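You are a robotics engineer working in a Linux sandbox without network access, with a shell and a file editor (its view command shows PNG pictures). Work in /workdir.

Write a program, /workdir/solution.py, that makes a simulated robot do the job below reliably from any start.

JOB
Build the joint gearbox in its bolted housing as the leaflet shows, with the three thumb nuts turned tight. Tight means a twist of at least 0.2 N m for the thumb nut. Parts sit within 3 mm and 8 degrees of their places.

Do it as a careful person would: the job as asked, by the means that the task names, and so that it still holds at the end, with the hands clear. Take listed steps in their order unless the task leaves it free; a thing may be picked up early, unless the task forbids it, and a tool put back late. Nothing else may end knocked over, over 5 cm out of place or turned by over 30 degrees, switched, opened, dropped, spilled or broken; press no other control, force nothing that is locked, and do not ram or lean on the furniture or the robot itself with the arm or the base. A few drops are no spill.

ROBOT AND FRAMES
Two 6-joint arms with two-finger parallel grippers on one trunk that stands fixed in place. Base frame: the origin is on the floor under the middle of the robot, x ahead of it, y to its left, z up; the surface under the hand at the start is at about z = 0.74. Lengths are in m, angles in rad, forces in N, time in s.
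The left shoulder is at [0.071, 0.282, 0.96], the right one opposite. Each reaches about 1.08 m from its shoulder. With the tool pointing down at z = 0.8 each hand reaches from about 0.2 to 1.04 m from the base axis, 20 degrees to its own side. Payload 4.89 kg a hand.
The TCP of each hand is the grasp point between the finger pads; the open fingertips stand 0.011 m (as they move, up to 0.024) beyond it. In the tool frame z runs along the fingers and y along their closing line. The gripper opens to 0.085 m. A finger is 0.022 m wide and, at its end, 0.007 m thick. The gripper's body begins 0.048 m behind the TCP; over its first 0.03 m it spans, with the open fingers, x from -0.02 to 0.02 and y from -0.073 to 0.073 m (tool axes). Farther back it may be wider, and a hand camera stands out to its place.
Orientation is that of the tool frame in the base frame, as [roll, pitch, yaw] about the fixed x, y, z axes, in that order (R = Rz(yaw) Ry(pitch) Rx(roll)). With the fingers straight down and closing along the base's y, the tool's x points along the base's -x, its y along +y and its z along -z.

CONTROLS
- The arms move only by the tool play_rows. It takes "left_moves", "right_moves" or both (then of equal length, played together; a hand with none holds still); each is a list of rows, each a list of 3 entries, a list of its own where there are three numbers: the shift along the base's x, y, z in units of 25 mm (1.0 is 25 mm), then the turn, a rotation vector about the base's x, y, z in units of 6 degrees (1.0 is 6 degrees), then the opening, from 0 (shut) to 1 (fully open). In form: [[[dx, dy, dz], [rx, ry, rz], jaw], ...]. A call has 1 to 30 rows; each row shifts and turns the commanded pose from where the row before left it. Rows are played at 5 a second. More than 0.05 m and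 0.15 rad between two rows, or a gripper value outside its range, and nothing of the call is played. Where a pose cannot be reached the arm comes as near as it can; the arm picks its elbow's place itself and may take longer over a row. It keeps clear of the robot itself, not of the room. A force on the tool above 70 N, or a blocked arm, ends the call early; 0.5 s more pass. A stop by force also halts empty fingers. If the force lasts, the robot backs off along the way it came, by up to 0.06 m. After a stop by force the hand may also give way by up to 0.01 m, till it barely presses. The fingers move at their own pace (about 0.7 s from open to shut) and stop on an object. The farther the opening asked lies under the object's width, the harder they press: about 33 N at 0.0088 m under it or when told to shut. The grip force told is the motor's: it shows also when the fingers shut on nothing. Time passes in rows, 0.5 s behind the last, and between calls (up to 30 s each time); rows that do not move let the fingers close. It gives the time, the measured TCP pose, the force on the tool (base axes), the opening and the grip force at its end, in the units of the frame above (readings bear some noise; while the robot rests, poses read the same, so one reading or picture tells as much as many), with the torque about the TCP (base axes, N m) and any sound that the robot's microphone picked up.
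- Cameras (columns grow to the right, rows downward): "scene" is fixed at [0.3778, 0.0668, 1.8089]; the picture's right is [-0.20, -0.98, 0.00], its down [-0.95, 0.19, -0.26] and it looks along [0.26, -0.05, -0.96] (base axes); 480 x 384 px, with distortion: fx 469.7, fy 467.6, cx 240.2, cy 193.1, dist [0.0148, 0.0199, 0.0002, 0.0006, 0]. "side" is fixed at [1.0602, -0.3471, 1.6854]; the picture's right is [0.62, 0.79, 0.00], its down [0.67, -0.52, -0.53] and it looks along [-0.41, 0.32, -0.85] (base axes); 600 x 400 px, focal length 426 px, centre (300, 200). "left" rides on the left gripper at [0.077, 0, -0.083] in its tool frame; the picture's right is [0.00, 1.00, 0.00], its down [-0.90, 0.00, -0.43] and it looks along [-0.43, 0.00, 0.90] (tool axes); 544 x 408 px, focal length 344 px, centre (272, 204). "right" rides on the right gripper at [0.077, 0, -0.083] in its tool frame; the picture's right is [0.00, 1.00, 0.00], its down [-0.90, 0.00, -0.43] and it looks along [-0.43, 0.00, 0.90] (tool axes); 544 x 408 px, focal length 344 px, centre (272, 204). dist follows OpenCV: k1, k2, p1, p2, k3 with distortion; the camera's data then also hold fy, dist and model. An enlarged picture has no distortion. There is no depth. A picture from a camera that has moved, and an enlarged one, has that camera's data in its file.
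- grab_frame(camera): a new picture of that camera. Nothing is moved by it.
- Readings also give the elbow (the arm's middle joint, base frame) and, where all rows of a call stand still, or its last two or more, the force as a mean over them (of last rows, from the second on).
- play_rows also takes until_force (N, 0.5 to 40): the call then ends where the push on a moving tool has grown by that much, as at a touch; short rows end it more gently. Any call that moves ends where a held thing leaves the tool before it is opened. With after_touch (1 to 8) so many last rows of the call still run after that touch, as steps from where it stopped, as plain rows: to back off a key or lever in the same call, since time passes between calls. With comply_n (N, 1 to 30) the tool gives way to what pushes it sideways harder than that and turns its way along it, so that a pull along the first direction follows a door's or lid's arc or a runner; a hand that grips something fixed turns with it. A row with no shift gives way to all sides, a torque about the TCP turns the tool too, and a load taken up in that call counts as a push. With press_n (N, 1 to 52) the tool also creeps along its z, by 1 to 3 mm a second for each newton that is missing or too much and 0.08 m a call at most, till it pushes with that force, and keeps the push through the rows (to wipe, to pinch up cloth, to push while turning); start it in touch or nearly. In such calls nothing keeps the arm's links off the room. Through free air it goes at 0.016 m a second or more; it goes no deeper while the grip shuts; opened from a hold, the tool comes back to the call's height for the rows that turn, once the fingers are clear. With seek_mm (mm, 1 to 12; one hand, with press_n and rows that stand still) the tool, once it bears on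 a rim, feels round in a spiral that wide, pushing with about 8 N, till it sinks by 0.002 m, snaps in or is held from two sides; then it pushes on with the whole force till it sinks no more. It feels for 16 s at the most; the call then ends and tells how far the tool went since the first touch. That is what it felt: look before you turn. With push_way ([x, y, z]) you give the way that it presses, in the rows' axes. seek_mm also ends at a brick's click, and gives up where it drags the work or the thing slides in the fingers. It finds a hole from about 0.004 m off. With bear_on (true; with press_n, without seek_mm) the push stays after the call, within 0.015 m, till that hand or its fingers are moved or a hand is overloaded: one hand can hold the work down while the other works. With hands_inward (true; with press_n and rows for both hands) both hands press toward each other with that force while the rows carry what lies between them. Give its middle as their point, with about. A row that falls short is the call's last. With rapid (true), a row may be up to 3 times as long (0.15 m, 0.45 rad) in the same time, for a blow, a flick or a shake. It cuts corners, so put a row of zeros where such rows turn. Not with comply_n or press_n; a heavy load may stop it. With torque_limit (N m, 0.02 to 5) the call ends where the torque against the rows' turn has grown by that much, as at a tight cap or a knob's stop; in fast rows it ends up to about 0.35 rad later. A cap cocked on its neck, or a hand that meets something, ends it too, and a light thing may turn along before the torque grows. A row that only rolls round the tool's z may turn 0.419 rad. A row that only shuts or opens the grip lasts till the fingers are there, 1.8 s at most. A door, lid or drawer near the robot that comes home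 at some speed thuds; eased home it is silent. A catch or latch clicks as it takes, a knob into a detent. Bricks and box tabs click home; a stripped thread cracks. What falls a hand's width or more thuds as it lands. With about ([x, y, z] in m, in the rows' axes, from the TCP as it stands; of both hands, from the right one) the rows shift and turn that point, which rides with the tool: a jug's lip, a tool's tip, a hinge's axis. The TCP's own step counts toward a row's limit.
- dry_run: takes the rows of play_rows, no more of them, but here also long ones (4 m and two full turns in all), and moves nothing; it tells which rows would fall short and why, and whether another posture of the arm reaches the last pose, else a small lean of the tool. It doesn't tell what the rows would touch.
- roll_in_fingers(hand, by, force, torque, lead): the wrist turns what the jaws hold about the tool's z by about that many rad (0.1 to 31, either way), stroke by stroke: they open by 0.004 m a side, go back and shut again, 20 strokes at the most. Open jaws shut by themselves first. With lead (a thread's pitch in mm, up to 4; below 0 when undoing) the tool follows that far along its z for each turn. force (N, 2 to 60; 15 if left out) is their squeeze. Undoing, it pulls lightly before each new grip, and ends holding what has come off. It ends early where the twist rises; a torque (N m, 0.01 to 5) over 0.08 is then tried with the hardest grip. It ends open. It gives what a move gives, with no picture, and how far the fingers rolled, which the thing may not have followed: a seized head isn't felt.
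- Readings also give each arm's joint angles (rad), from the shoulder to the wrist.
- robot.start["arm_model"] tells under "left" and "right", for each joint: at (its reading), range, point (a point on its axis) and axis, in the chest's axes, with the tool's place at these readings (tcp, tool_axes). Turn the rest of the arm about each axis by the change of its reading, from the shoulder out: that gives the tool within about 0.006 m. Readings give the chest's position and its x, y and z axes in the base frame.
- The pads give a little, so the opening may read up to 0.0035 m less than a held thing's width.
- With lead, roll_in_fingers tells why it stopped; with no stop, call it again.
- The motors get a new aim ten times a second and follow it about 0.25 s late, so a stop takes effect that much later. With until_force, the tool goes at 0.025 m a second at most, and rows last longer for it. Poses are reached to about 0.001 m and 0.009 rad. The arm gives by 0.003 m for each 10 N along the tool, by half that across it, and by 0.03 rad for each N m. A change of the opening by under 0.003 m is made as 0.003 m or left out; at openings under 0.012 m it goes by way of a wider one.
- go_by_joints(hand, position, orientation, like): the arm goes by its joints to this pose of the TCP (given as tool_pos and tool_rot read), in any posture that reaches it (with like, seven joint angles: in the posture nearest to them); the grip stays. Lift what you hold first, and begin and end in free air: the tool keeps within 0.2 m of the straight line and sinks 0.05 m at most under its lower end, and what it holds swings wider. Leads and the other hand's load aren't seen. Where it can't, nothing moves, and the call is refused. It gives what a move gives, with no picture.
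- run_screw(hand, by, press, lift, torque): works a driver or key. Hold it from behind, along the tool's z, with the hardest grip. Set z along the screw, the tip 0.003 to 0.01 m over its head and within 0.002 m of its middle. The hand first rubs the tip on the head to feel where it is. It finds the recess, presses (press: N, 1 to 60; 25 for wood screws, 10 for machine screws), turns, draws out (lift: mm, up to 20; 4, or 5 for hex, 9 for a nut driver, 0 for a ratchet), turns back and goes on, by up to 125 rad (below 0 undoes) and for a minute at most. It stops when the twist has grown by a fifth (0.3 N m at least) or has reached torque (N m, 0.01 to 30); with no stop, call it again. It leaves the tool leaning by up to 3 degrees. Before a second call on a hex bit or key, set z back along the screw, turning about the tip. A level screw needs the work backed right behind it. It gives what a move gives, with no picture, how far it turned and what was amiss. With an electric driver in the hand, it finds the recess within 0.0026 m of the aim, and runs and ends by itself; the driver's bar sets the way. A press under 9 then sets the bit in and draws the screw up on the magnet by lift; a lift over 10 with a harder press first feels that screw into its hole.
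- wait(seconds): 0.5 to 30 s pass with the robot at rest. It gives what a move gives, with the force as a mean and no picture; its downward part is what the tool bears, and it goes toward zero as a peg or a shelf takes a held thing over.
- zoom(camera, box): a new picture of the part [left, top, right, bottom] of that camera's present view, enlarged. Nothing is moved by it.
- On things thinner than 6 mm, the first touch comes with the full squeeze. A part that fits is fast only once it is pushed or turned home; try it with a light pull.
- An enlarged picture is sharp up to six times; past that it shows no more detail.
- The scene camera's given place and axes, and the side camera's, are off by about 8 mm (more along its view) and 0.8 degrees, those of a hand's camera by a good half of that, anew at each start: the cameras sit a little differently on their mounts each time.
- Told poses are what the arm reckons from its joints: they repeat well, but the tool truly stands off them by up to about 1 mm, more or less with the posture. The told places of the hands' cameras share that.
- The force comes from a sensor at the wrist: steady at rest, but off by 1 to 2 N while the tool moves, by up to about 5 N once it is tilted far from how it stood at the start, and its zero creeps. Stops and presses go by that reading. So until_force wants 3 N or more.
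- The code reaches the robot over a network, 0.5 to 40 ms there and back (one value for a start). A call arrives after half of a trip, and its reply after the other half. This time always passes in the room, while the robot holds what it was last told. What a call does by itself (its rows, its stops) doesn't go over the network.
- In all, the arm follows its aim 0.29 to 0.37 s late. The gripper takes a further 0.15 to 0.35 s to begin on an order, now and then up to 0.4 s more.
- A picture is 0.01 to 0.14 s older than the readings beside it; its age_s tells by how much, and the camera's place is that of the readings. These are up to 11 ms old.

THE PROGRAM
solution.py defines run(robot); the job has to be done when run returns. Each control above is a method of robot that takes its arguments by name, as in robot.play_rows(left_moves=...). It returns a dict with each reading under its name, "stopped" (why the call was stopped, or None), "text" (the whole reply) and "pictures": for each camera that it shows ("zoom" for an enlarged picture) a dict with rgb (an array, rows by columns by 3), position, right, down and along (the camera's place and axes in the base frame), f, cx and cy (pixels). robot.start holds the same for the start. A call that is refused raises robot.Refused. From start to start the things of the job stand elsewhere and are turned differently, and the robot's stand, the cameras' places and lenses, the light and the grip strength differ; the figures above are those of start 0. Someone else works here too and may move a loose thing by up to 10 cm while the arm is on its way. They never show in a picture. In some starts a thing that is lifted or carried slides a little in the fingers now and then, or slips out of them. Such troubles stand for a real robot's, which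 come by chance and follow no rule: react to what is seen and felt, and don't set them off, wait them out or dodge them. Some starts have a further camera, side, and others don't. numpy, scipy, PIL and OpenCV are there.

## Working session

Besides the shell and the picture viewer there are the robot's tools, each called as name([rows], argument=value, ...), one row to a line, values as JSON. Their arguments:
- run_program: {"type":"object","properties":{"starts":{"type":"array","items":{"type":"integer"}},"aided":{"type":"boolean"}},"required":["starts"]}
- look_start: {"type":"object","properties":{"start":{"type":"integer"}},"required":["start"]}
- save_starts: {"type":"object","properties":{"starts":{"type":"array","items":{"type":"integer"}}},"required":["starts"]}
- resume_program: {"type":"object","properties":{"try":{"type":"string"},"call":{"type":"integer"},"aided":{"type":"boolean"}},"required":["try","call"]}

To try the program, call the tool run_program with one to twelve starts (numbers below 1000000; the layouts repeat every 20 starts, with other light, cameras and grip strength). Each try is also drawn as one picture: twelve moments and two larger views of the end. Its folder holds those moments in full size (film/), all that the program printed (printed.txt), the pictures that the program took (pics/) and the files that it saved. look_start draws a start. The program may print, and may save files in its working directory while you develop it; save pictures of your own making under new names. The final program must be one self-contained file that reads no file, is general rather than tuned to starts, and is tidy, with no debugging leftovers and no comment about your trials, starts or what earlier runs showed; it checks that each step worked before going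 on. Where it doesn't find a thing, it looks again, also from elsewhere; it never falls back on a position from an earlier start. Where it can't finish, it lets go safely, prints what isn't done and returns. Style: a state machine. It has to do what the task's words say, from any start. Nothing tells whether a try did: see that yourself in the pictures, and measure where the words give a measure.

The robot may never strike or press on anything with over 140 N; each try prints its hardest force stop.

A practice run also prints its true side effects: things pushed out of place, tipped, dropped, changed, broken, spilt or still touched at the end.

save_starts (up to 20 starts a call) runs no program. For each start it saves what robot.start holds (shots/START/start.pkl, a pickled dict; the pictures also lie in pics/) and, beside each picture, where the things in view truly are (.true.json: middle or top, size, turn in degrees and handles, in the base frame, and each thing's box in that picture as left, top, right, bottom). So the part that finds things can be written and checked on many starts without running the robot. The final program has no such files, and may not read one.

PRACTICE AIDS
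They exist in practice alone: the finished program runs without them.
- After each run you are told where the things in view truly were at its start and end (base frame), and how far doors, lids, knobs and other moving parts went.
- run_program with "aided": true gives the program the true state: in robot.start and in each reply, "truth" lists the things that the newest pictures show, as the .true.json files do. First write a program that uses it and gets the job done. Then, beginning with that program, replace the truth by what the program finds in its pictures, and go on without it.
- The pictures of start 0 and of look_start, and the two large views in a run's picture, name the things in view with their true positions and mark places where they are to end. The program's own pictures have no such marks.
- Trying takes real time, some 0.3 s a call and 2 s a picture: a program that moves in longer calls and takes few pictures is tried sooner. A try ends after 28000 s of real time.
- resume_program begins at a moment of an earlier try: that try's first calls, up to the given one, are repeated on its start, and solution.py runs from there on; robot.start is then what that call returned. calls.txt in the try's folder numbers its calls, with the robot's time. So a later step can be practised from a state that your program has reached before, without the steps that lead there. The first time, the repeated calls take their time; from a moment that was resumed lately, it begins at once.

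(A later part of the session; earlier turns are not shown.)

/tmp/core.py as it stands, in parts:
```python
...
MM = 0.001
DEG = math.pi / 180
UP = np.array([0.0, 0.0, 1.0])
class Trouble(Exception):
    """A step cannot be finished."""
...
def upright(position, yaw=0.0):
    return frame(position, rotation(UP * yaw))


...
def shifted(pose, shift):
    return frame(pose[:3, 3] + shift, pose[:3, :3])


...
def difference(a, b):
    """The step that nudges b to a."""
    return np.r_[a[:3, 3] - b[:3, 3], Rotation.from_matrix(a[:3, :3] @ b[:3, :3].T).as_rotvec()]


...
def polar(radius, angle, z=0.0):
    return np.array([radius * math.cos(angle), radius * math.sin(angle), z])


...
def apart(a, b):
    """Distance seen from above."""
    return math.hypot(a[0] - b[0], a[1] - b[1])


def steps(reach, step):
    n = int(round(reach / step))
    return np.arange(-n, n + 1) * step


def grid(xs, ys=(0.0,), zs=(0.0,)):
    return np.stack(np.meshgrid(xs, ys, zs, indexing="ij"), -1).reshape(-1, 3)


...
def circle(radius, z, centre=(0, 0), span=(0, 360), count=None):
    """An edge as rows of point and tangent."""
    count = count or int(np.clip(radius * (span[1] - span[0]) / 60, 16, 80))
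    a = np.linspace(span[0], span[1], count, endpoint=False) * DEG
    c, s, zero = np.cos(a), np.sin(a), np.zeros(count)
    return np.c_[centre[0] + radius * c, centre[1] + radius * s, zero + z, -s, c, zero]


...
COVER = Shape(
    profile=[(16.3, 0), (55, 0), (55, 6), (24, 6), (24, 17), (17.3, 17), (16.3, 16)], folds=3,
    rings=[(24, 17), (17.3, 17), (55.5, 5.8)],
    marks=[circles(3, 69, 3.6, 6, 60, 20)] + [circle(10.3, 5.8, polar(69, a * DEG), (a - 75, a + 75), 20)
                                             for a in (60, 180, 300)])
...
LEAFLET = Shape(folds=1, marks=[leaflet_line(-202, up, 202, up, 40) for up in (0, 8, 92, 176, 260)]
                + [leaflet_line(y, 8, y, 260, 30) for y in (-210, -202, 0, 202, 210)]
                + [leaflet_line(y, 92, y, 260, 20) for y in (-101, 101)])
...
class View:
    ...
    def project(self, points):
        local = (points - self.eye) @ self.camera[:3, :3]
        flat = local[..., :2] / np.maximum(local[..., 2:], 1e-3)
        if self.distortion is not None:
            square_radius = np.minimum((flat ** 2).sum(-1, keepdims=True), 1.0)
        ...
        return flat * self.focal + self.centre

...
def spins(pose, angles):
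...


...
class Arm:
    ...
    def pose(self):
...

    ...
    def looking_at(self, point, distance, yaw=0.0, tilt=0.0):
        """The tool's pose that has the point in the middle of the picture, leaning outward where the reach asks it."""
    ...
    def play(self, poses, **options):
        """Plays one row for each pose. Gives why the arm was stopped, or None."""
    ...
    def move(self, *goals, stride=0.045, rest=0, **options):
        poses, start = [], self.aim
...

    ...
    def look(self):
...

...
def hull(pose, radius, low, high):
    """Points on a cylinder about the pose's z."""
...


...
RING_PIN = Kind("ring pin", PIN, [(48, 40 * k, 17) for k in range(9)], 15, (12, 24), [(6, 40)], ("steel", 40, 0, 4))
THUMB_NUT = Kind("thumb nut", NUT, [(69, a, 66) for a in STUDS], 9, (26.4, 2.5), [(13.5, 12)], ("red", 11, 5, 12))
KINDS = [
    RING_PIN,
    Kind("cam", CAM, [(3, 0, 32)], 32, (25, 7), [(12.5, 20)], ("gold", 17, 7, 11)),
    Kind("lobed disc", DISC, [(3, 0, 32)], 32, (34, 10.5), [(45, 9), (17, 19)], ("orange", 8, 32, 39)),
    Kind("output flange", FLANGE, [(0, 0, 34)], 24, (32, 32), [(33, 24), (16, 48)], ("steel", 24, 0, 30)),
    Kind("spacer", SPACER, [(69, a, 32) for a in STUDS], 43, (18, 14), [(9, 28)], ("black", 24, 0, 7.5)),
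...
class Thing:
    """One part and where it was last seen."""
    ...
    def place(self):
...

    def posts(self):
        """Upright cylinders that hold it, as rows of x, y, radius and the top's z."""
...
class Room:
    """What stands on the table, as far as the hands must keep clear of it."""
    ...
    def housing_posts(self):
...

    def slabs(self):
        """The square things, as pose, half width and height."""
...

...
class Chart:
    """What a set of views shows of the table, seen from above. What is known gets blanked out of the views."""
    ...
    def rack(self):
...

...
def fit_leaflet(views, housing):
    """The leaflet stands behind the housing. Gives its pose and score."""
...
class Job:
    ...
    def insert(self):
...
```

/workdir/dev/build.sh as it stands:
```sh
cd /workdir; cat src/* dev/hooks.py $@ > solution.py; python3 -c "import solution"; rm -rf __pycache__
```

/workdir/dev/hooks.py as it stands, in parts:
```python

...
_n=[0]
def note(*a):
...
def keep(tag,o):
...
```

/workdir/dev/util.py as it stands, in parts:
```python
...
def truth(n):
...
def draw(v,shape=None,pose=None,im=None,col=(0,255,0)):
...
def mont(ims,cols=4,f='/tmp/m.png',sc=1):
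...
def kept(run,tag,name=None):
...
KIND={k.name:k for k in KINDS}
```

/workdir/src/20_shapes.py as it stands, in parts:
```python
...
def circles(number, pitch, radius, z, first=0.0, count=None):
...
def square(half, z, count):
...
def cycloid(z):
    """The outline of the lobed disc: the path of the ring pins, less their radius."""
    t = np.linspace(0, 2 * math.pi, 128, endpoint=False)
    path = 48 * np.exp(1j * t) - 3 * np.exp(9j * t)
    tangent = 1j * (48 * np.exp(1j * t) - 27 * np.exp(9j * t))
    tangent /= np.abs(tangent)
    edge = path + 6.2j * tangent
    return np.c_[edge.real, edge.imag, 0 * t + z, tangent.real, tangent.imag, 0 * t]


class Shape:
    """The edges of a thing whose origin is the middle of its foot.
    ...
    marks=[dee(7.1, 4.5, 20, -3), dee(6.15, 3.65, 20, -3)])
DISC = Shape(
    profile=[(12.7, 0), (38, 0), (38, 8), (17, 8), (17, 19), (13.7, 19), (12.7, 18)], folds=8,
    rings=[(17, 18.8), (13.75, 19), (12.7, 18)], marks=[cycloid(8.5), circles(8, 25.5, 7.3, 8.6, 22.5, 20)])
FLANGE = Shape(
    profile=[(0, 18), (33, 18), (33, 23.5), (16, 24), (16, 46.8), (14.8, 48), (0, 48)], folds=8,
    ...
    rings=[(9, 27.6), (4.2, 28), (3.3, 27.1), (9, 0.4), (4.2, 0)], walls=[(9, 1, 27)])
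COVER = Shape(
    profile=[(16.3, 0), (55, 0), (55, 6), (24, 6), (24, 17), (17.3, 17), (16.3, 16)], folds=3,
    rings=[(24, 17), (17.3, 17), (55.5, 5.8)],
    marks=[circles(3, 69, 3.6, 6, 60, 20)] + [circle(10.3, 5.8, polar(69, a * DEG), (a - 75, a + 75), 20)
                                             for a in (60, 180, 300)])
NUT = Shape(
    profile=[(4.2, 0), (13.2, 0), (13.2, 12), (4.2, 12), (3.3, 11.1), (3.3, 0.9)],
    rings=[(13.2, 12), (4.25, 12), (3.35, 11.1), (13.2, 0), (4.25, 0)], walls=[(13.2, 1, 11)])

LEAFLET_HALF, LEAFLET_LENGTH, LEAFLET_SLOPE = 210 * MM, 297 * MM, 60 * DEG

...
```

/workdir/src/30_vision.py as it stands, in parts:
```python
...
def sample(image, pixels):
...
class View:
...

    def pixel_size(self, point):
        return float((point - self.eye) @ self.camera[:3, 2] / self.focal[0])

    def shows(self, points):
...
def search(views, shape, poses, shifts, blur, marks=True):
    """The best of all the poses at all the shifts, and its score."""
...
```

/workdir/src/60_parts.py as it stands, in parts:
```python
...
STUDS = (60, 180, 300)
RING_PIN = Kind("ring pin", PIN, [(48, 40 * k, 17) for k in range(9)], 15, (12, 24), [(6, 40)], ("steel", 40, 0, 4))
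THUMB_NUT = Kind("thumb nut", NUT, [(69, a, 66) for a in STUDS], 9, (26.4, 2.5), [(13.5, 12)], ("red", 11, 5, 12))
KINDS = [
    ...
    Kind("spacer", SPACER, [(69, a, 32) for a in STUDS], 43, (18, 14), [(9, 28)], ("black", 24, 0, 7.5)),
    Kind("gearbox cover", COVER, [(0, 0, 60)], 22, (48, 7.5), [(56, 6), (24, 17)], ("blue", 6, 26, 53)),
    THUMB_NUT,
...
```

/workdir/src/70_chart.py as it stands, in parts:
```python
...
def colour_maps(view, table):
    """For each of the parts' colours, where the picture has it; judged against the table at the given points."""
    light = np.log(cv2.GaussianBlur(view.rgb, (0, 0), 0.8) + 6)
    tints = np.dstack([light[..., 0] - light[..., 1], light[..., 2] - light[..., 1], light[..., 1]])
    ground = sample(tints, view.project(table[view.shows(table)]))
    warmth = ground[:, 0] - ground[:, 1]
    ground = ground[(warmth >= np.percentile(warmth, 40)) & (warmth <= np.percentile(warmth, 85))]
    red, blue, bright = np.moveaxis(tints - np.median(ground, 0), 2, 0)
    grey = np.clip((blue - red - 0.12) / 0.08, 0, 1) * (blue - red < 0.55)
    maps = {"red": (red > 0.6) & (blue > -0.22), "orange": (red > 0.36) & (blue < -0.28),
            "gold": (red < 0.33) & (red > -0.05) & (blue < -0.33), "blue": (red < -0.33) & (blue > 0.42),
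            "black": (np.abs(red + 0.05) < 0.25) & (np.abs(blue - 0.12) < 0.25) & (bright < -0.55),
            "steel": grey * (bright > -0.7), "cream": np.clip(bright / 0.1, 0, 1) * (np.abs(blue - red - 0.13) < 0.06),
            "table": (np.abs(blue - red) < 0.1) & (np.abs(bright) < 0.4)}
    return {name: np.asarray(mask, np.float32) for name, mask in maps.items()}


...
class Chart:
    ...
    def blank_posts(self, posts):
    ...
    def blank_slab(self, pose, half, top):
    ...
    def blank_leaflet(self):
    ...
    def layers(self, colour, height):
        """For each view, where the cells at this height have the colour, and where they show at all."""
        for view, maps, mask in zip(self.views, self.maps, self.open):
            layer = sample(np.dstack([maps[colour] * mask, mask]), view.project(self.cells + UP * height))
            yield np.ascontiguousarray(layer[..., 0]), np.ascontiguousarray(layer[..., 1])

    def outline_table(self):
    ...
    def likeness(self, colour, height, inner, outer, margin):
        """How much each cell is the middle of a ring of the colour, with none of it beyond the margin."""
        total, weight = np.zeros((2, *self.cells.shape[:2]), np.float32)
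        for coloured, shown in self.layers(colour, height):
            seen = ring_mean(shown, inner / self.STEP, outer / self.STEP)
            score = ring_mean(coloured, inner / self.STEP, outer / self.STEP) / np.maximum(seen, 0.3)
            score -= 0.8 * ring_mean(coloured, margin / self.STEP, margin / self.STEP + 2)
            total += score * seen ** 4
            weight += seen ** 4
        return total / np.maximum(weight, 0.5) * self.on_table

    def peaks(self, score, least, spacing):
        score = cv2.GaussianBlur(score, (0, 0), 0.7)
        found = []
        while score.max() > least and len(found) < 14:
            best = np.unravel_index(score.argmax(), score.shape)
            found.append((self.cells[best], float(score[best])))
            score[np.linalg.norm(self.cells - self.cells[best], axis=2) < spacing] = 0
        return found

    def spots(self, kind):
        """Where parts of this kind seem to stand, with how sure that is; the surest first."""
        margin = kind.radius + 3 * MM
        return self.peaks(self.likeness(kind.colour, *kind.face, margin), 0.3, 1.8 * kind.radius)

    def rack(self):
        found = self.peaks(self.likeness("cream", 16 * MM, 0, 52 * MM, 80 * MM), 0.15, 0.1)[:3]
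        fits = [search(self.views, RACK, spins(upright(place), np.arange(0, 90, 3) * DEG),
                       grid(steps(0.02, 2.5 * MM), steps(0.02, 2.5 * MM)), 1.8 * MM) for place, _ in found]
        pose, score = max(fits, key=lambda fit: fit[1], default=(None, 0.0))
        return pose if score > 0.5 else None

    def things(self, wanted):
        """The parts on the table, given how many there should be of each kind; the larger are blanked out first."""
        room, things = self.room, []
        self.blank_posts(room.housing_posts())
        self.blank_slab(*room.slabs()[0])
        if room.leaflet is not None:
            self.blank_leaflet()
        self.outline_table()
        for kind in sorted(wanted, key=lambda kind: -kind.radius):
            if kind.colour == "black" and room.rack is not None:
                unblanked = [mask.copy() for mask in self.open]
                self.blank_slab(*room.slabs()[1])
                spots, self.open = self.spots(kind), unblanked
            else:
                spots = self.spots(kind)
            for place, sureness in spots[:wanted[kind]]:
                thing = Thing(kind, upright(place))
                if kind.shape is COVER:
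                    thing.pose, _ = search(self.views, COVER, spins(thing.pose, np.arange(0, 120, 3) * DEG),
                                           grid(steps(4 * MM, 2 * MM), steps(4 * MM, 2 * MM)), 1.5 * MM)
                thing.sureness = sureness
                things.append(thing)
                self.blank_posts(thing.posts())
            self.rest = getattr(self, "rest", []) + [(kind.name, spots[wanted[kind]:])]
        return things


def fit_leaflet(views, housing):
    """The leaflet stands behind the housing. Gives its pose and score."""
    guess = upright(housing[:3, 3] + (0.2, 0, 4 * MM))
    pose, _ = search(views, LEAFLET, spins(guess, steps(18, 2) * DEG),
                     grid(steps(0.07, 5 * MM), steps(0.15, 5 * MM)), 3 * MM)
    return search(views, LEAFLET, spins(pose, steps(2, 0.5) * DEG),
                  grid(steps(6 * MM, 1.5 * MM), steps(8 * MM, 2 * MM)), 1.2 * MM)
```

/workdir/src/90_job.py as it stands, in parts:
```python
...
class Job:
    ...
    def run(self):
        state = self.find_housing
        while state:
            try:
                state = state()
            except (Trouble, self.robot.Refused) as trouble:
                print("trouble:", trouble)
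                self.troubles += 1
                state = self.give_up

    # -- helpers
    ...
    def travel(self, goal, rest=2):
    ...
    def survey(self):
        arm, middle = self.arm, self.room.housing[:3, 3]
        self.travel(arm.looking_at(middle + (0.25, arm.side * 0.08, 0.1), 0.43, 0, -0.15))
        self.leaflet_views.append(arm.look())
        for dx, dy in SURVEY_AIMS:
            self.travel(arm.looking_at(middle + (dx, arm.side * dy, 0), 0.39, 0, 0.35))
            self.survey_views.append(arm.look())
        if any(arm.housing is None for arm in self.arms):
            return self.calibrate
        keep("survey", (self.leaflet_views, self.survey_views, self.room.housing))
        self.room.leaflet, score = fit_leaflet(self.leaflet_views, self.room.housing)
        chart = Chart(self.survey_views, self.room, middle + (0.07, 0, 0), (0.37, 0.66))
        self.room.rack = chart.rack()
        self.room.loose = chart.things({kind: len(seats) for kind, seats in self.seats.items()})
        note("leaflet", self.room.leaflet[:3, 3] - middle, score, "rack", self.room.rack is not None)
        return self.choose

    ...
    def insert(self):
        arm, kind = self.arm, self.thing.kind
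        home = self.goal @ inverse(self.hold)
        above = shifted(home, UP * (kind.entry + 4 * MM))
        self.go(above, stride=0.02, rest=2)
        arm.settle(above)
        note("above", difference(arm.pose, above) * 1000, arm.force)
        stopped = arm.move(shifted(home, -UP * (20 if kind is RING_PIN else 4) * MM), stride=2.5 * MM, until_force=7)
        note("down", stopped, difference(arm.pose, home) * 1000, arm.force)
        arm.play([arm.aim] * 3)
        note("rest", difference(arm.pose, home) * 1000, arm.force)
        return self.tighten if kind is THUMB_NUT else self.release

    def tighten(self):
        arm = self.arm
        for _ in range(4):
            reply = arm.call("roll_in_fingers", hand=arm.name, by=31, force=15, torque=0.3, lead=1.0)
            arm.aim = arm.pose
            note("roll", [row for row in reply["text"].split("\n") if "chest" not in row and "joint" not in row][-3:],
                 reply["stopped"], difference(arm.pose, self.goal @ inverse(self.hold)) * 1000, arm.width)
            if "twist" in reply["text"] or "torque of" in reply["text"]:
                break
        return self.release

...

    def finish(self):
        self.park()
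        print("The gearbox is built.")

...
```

View /tmp/m.png

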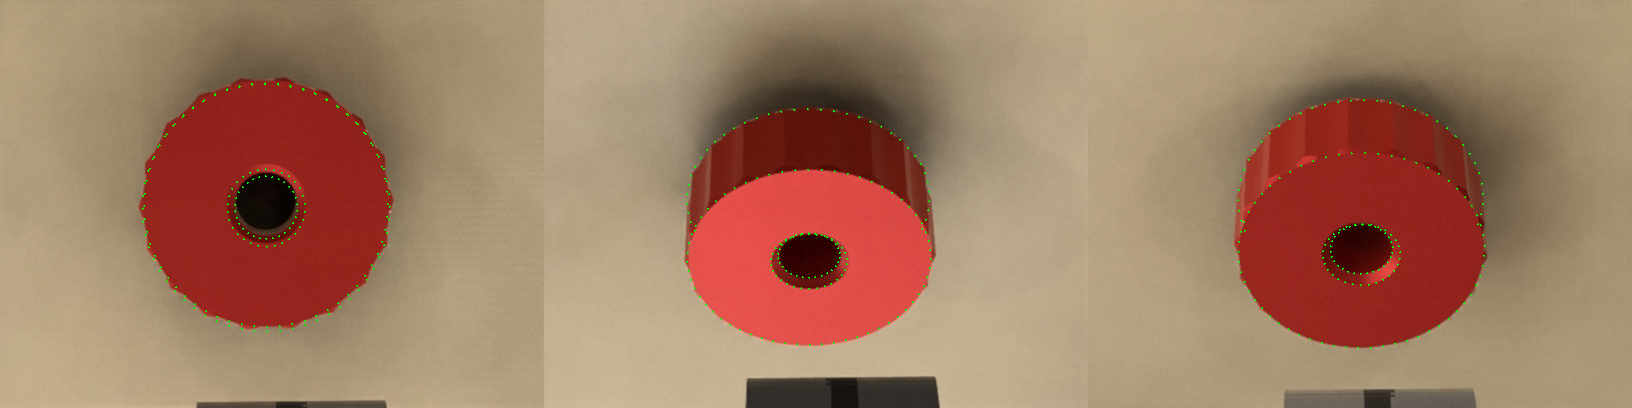

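```bash
cd /workdir && cat > dev/chk_survey.py <<'E'
import sys; sys.path.insert(0,'/workdir/dev')
from util import *
for run in sys.argv[1:]:
    n=int(run.split('start')[1])
    LV,SV,H=next(kept(run,'survey')); t0=time.time()
    room=Room(H); room.leaflet,s=fit_leaflet(LV,H); t1=time.time()
    C=Chart(SV,room,H[:3,3]+(.07,0,0),(.37,.66)); room.rack=C.rack(); t2=time.time()
    things=C.things({k:len(k.seats) for k in KINDS}); T=truth(n)
    print(run,'leaflet',(room.leaflet[:2,3]-H[:2,3])*1000,round(s,2),'rack',room.rack is not None,'t',round(t1-t0,1),round(t2-t1,1),round(time.time()-t2,1))
    out=[]
    for k in KINDS:
        tt=[t['centre'] for t in T if t['name']==k.name]; f=[t for t in things if t.kind is k]
        bad=[(np.round(t.place[:2],3),round(t.sureness,2)) for t in f if tt and min(apart(t.place,c) for c in tt)>(.016 if 'cover' in k.name else .008)]
        out.append(f"{k.name.split()[-1]} {len(f)} {min([t.sureness for t in f]+[9]):.2f}/{max([s for _,s in dict(C.rest)[k.name]]+[0]):.2f}"+(f' BAD{bad}' if bad else ''))
    print('   ','; '.join(out))
    ims=[draw(v,LEAFLET,room.leaflet) for v in LV]
    for v,m,mp in zip(SV,C.open,C.maps):
        im=(v.rgb*(0.5+0.5*m[...,None])).astype(np.uint8)
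        for t in things:
            u=v.project(t.place+UP*t.kind.face[0]); cv2.circle(im,(int(u[0]),int(u[1])),9,(0,255,0),1)
        ims.append(im)
    mont(ims,4,sc=.8)
E
python3 dev/chk_survey.py 010_start0 011_start0 010_start12; cp /tmp/m.png /tmp/m1.png
```

```text
010_start0 leaflet [188.5  62. ] 0.65 rack True t 2.8 3.9 12.3
    pin 9 0.83/0.00; cam 1 0.88/0.00; disc 1 0.98/0.00; flange 1 0.93/0.00; spacer 3 0.83/0.70; cover 1 0.84/0.00; nut 3 0.94/0.00
011_start0 leaflet [188.5  62. ] 0.65 rack True t 2.8 3.3 11.4
    pin 9 0.79/0.31; cam 1 0.88/0.00; disc 1 0.98/0.00; flange 1 0.93/0.00; spacer 3 0.83/0.69; cover 1 0.84/0.00; nut 3 0.93/0.00
010_start12 leaflet [212.  50.] 0.69 rack True t 3.0 3.2 12.5
    pin 9 0.87/0.00; cam 1 0.85/0.00; disc 1 0.98/0.00; flange 1 0.98/0.00; spacer 3 0.82/0.80 BAD[(array([0.6 , 0.01]), 0.82)]; cover 1 0.84/0.00; nut 3 0.97/0.00
```

View /tmp/m1.png

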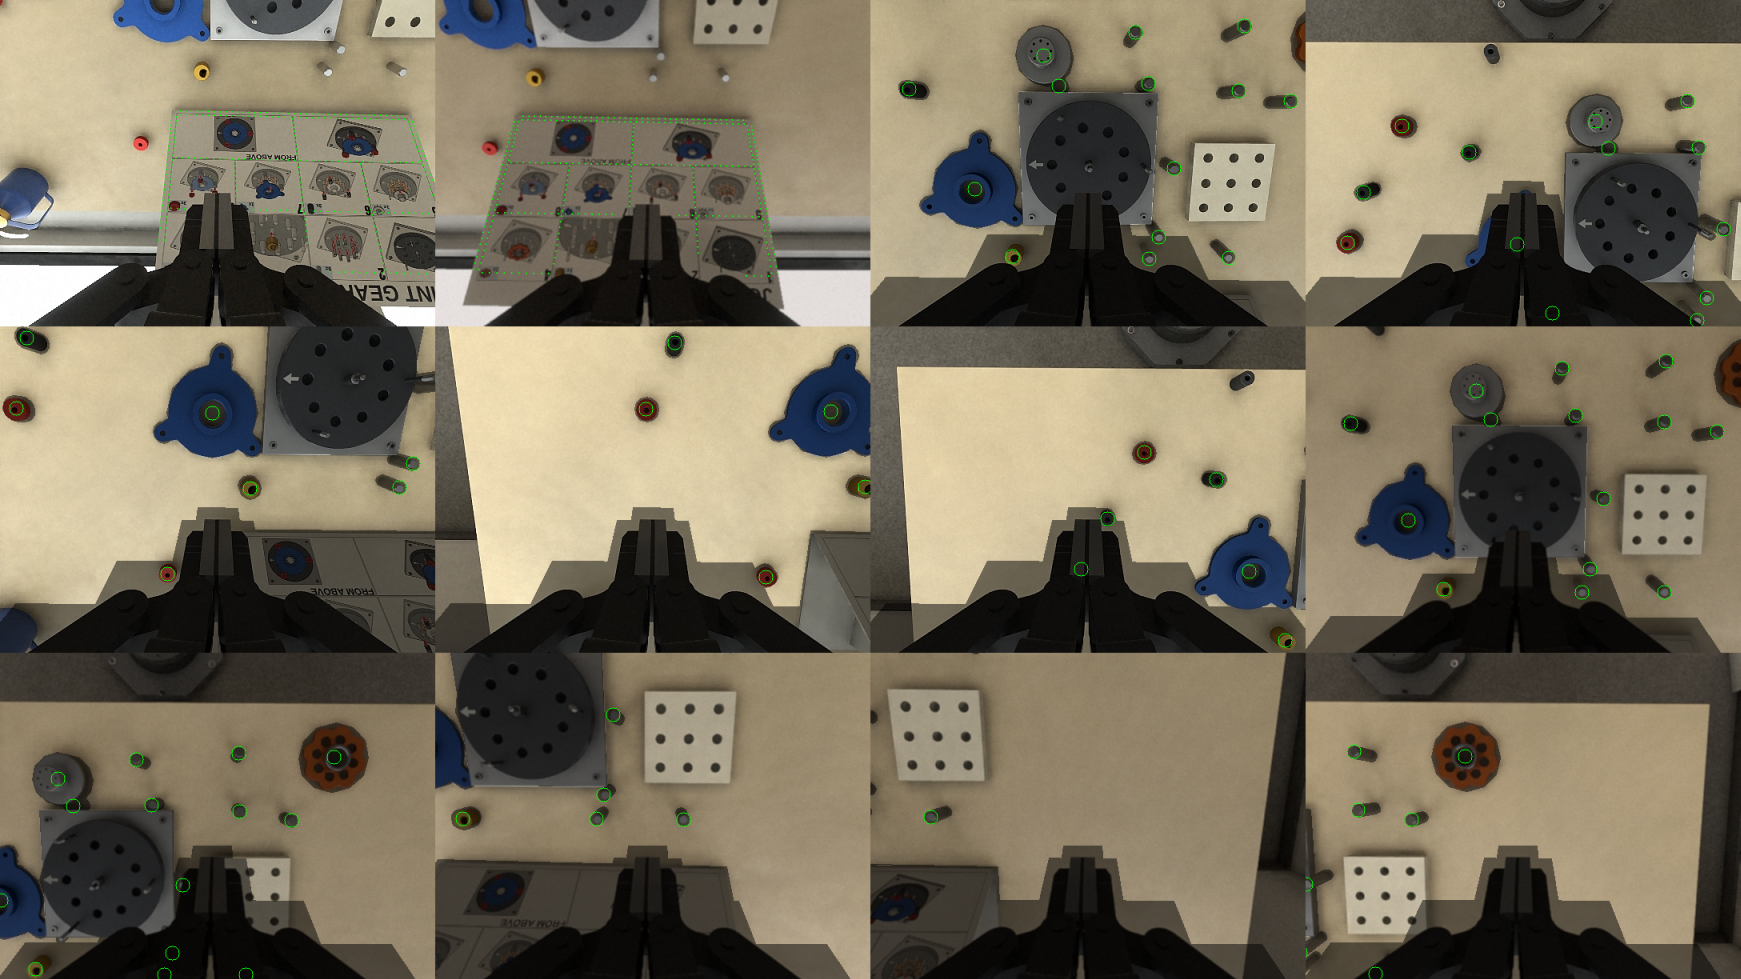

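```bash
cd /workdir && python3 - <<'E'
p='src/20_shapes.py'; s=open(p).read()
s=s.replace("6.2j * tangent","6.55j * tangent")
a=s.index("DISC = Shape("); b=s.index("FLANGE = Shape(")
s=s[:a]+'''DISC = Shape(
    profile=[(12.8, 0), (38, 0), (38, 8), (17, 8), (17, 18.6), (13.8, 19), (12.8, 17.9)], folds=8,
    rings=[(17, 18.5), (13.8, 19), (12.8, 17.9)], marks=[cycloid(8.25), circles(8, 25.5, 7, 8.3, 22.5, 20)])
'''+s[b:]
a=s.index("COVER = Shape("); b=s.index("LEAFLET_HALF, ")
s=s[:a]+'''COVER = Shape(
    profile=[(16.5, 0), (55.5, 0), (55.5, 5.7), (25, 6), (24.6, 16.8), (17.6, 17), (16.5, 15.8)], folds=3,
    rings=[(24.6, 16.7), (17.6, 17), (16.5, 15.8)],
    marks=[circles(3, 69, 3.45, 5.9, 60, 20)] + [circle(55.9, 5.6, span=(a - 42, a + 42)) for a in (0, 120, 240)]
    + [circle(10.8, 5.7, polar(69, a * DEG), (a - 70, a + 70), 20) for a in (60, 180, 300)])
NUT = Shape(
    profile=[(3.3, 0), (7, 0), (7, 5), (13.2, 5), (13.2, 15), (4.15, 15), (3.3, 14)],
    rings=[(13.1, 14.8), (4.15, 15), (3.3, 14), (13.3, 5.3)], walls=[(13.3, 6, 14)])

'''+s[b:]
open(p,'w').write(s)
p='src/60_parts.py'; s=open(p).read()
s=s.replace("[(48, 40 * k, 17) for k in range(9)], 15,","[(48, 40 * k, 20) for k in range(9)], 12,")
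s=s.replace('(26.4, 2.5), [(13.5, 12)], ("red", 11, 5, 12)','(26.4, 4), [(13.5, 15)], ("red", 13, 5, 12)')
s=s.replace("(48, 7.5), [(56, 6), (24, 17)]","(50, 7.5), [(56, 6), (25, 17)]")
open(p,'w').write(s)
p='src/30_vision.py'; s=open(p).read()
s=s.replace('''    def pixel_size(self''','''    def from_above(self, image, corner, step, size):
        """The image laid onto a level grid of cells, whose rows run along the base's x."""
        lens = np.array([[self.focal[0], 0, self.centre[0]], [0, self.focal[1], self.centre[1]], [0, 0, 1]])
        mapping = lens @ self.camera[:3, :3].T @ np.c_[(0, step, 0), (step, 0, 0), corner - self.eye]
        return cv2.warpPerspective(image, mapping, size[::-1], flags=cv2.INTER_LINEAR | cv2.WARP_INVERSE_MAP)

    def pixel_size(self''')
open(p,'w').write(s)
p='src/70_chart.py'; s=open(p).read()
s=s.replace('''        for view, maps, mask in zip(self.views, self.maps, self.open):
            layer = sample(np.dstack([maps[colour] * mask, mask]), view.project(self.cells + UP * height))
            yield np.ascontiguousarray(layer[..., 0]), np.ascontiguousarray(layer[..., 1])
''','''        corner, size = self.cells[0, 0] + UP * height, self.cells.shape[:2]
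        for view, maps, mask in zip(self.views, self.maps, self.open):
            yield [view.from_above(image, corner, self.STEP, size) for image in (maps[colour] * mask, mask)]
''')
s=s.replace('''            total += score * seen ** 4
            weight += seen ** 4
''','''            trust = np.square(np.square(seen))
            total += score * trust
            weight += trust
''')
s=s.replace('''            score[np.linalg.norm(self.cells - self.cells[best], axis=2) < spacing] = 0
''','''            cv2.circle(score, (int(best[1]), int(best[0])), round(spacing / self.STEP), 0, -1)
''')
open(p,'w').write(s)
E
cat > /tmp/t4.py <<'E'
import sys; sys.path.insert(0,'/workdir/dev')
from util import *
for run in ('010_start0','010_start12'):
    n=int(run.split('start')[1]); LV,SV,H=next(kept(run,'survey'))
    room=Room(H); room.leaflet,s=fit_leaflet(LV,H); t0=time.time()
    C=Chart(SV,room,H[:3,3]+(.07,0,0),(.37,.66)); room.rack=C.rack(); t1=time.time()
    things=C.things({k:len(k.seats) for k in KINDS}); print(t1-t0,time.time()-t1)
    k=KIND['spacer']
    c=[(t.place,t.sureness) for t in things if t.kind is k]+dict(C.rest)['spacer'][:3]
    table = H[:3, 3] + grid(np.arange(-0.22, 0.4, 0.01), steps(0.6, 0.01))
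    for p,s in c:
        V=[v for v in SV if sample(v.beside_fingers,v.project(p[None]+UP*.02))[0]>.9]
        e=[round(search([v],k.shape,[upright(p)],grid(steps(.003,.001),steps(.003,.001)),.8*MM)[1],2) for v in V]
        tt=[]
        for v in V:
            light=np.log(cv2.GaussianBlur(v.rgb,(0,0),.8)+6); ti=np.dstack([light[...,0]-light[...,1],light[...,2]-light[...,1],light[...,1]])
            g=np.median(sample(ti,v.project(table[v.shows(table)])),0)
            tt.append(np.median(sample(ti,v.project(hull(upright(p),.006,.026,.027))),0)-g)
        print(p[:2],round(s,2),e,*tt[:3])
E
python3 /tmp/t4.py
```

```text
2.1598851680755615 6.161435604095459
[ 0.52 -0.19] 0.85 [0.85, 0.91, 0.86, 0.81] [-0.07  0.18 -1.11] [-0.07  0.17 -1.12] [-0.07  0.18 -1.18]
[ 0.45 -0.33] 0.85 [0.85, 0.86] [-0.06  0.17 -1.03] [-0.07  0.18 -1.13]
[ 0.67 -0.33] 0.83 [0.87, 0.86, 0.88] [-0.08  0.19 -0.8 ] [-0.07  0.18 -0.96] [-0.08  0.18 -1.17]
[0.67 0.09] 0.7 [0.05, 0.14, 0.05, 0.05, 0.03] [-0.01  0.05 -0.43] [-0.03  0.1  -0.27] [ 0.01 -0.02 -0.55]
[0.97 0.64] 0.64 [0.03] [-0.02  0.06 -0.7 ]
[ 0.89 -0.64] 0.61 [0.07] [ 0.01  0.05 -1.25]
3.0524344444274902 6.859532594680786
[ 0.61 -0.17] 0.84 [0.85, 0.86, 0.89, 0.84] [-0.08  0.19 -1.01] [-0.08  0.2  -1.04] [-0.09  0.2  -1.11]
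[ 0.66 -0.31] 0.83 [0.9, 0.85, 0.9] [-0.08  0.2  -0.89] [-0.08  0.18 -0.89] [-0.08  0.19 -1.14]
[0.6  0.01] 0.82 [0.14, 0.19, 0.07, 0.19] [-0.   -0.   -0.82] [-0.    0.   -0.63] [-0.01  0.02 -0.82]
[ 0.61 -0.01] 0.8 [0.1, 0.11, 0.05, 0.1] [-0.02  0.04 -0.78] [-0.01  0.04 -1.02] [-0.02  0.06 -0.65]
[ 0.48 -0.14] 0.79 [0.85, 0.87] [-0.07  0.18 -1.1 ] [-0.08  0.18 -1.15]
[ 1.02 -0.41] 0.73 [0.08] [ 0.01  0.06 -0.75]
```

```bash
cd /workdir && python3 - <<'E'
p='src/70_chart.py'; s=open(p).read()
s=s.replace('''"black": (np.abs(red + 0.05) < 0.25) & (np.abs(blue - 0.12) < 0.25) & (bright < -0.55),''','''"black": (np.abs(blue - red - 0.3) < 0.2) & (bright < -0.55),''')
a=s.index("    def spots(self"); b=s.index("    def rack(self")
s=s[:a]+'''    def showing(self, point):
        return [view for view, mask in zip(self.views, self.open) if sample(mask, view.project(point[None]))[0] > 0.5]

    def spots(self, kind):
        """Parts of this kind that stand on the table by both colour and outline, the surest first."""
        found, near = [], grid(steps(3 * MM, MM), steps(3 * MM, MM))
        for place, hue in self.peaks(self.likeness(kind.colour, *kind.face, kind.radius + 3 * MM), 0.3, kind.width):
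            views = self.showing(place + UP * kind.face[0]) or self.views
            outline = np.median([search([view], kind.shape, [upright(place)], near, 0.8 * MM, False)[1]
                                 for view in views])
            self.rest.append((kind.name, place, hue, outline))
            if outline > 0.2:
                found.append((hue * outline, Thing(kind, upright(place))))
        return [thing for _, thing in sorted(found, key=lambda row: -row[0])]

'''+s[b:]
a=s.index("    def things(self"); b=s.index("def fit_leaflet")
s=s[:a]+'''    def update_room(self, wanted):
        """Renews the room's loose parts wherever the views reach; wanted tells how many there are of each kind."""
        room = self.room
        self.rest = []
        self.blank_posts(room.housing_posts())
        self.blank_slab(*room.slabs()[0])
        if room.leaflet is not None:
            self.blank_leaflet()
        self.outline_table()
        low, high = self.cells[0, 0, :2] + 0.03, self.cells[-1, -1, :2] - 0.03
        unseen = [thing for thing in room.loose if not (np.all((low < thing.place[:2]) & (thing.place[:2] < high))
                                                        and self.showing(thing.place + UP * thing.kind.face[0]))]
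        room.loose = []
        for kind in sorted((kind for kind in wanted if wanted[kind]), key=lambda kind: -kind.radius):
            found = self.spots(kind)[:wanted[kind]]
            if kind.shape is COVER and found:
                found[0].pose, _ = search(self.views, COVER, spins(found[0].pose, np.arange(0, 120, 3) * DEG),
                                          grid(steps(4 * MM, 2 * MM), steps(4 * MM, 2 * MM)), 1.5 * MM)
            kept = [thing for thing in unseen if thing.kind is kind
                    and all(apart(thing.place, other.place) > kind.width for other in found)]
            for thing in (found + kept)[:wanted[kind]]:
                room.loose.append(thing)
                self.blank_posts(thing.posts())


'''+s[b:]
open(p,'w').write(s)

p='src/90_job.py'; s=open(p).read()
s=s.replace('''                print("trouble:", trouble)
                self.troubles += 1
                state = self.give_up
''','''                print(f"{self.arm.readings['time']:.0f} s, {state.__name__}: {trouble}")
                note("TROUBLE", state.__name__, trouble)
                self.troubles += 1
                state = self.recover if self.troubles < 5 else self.give_up
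''')
s=s.replace('''        self.room.loose = chart.things({kind: len(seats) for kind, seats in self.seats.items()})
''','''        chart.update_room({kind: len(seats) for kind, seats in self.seats.items()})
''')
s=s.replace('''    def finish(self):''','''    def recover(self):
        arm = self.arm
        keep("trouble", ("t", arm.look()))
        if self.thing is None:
            return self.give_up
        note("recover", arm.width * 1000, arm.pose[:3, 3] * 1000, arm.force)
        if arm.width > 6 * MM and arm.opening == 0:
            return self.give_up
        middle = arm.pose[:3, 3].copy()
        middle[2] = self.room.table
        self.hold = None
        views = []
        for dx, dy in ((0.04, 0), (0, 0.1), (0, -0.1)):
            self.travel(arm.looking_at(middle + (dx, dy, 0), 0.37, 0, 0.35))
            views.append(arm.look())
        keep("near", ("n", views))
        Chart(views, self.room, middle, (0.2, 0.25)).update_room({k: len(seats) for k, seats in self.seats.items()})
        note("now", [(t.kind.name, t.place[:2]) for t in self.room.loose if t.kind is self.thing.kind])
        self.thing = None
        return self.choose

    def finish(self):''')
s=s.replace('''        stopped = arm.move(shifted(home, -UP * (20 if kind is RING_PIN else 4) * MM), stride=2.5 * MM, until_force=7)
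        note("down", stopped, difference(arm.pose, home) * 1000, arm.force)
        arm.play([arm.aim] * 3)
        note("rest", difference(arm.pose, home) * 1000, arm.force)
''','''        stopped = arm.move(shifted(home, -UP * 8 * MM), stride=2.5 * MM, until_force=6)
        note("down", (stopped or "")[:70], difference(arm.pose, home) * 1000, arm.force)
        if arm.pose[2, 3] - home[2, 3] > 2.5 * MM:
            keep("stuck", (kind.name, arm.look(), self.hold))
            stopped = arm.play([arm.aim] * 2, press_n=10, seek_mm=4)
            arm.aim = arm.pose
            note("SEEK", stopped, tell(arm), difference(arm.pose, home) * 1000, arm.force)
            stopped = arm.move(shifted(arm.aim, UP * (home[2, 3] - 8 * MM - arm.aim[2, 3])), stride=2.5 * MM, until_force=6)
            note("down2", (stopped or "")[:70], difference(arm.pose, home) * 1000, arm.force)
            if arm.pose[2, 3] - home[2, 3] > 2.5 * MM and kind is not THUMB_NUT:
                raise Trouble("stuck")
''')
s=s.replace('''note("roll", [row for row in reply["text"].split("\\n") if "chest" not in row and "joint" not in row][-3:],
                 reply["stopped"],''','''note("roll", tell(arm), reply["stopped"],''')
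s=s.replace('''            if "twist" in reply["text"] or "torque of" in reply["text"]:
                break
''','''            if _ == 2 or "tight" in reply["text"] or "reached" in reply["text"]:
                break
''')
s=s.replace('''        if arm.pose[2, 3] - home[2, 3] > 2.5 * MM:
            keep(''','''        if arm.pose[2, 3] - home[2, 3] > 2.5 * MM + (kind.entry if kind is THUMB_NUT else 0):
            keep(''')
open(p,'w').write(s)
E
cat >> dev/hooks.py <<'E'
def tell(arm):
    return [r for r in arm.readings['text'].split('\n') if not r.startswith(('left_','right_','chest','time')) and 'joints allow' not in r]
E
cat > dev/chk_survey.py <<'E'
import sys; sys.path.insert(0,'/workdir/dev')
from util import *
for run in sys.argv[1:]:
    n=int(run.split('start')[1])
    LV,SV,H=next(kept(run,'survey')); t0=time.time()
    room=Room(H); room.leaflet,s=fit_leaflet(LV,H); t1=time.time()
    C=Chart(SV,room,H[:3,3]+(.07,0,0),(.37,.66)); room.rack=C.rack(); t2=time.time()
    C.update_room({k:len(k.seats) for k in KINDS}); things=room.loose; T=truth(n)
    out=[]
    for k in KINDS:
        tt=[t['centre'] for t in T if t['name']==k.name]; f=[t for t in things if t.kind is k]
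        good=lambda p:(min(apart(p,c) for c in tt)<(.016 if 'cover' in k.name else .008)) if tt else any(apart(p,t.place)<1e-4 for t in f)
        bad=[np.round(t.place[:2],3) for t in f if not good(t.place)]
        G=np.array([r[2:] for r in C.rest if r[0]==k.name and good(r[1])]+[(9,9)]); B=np.array([r[2:] for r in C.rest if r[0]==k.name and not good(r[1])]+[(0,0)])
        out.append(f"{k.name.split()[-1]}{'' if len(f)==len(k.seats) else ' MISSING'} {G.min(0)}"+(f"/{B.max(0)}" if len(B)>1 else '')+(f' BAD{bad}' if bad else ''))
    print(run[4:],'L',round(s,2),'' if room.rack is not None else 'NORACK','; '.join(out))
    ims=[draw(v,LEAFLET,room.leaflet) for v in LV]
    for v,m,mp in zip(SV,C.open,C.maps):
        im=(v.rgb*(0.5+0.5*m[...,None])).astype(np.uint8)
        for t in things:
            u=v.project(t.place+UP*t.kind.face[0]); cv2.circle(im,(int(u[0]),int(u[1])),9,(0,255,0),1)
        ims.append(im)
    mont(ims,4,sc=.8)
E
python3 dev/chk_survey.py 010_start0 010_start12; sh dev/build.sh
```

```text
start0 L 0.65  pin [0.83 0.35]; cam [0.88 0.76]; disc [0.98 0.85]; flange [0.93 0.6 ]; spacer [0.86 0.85]/[0.52 0.02]; cover [0.84 0.78]; nut [0.94 0.84]
start12 L 0.69  pin [0.87 0.42]; cam [0.85 0.81]; disc [0.98 0.87]; flange [0.98 0.57]/[0.37 0.03]; spacer [0.88 0.85]/[0.61 0.03]; cover [0.84 0.8 ]/[0.58 0.08]; nut [0.96 0.68]
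```

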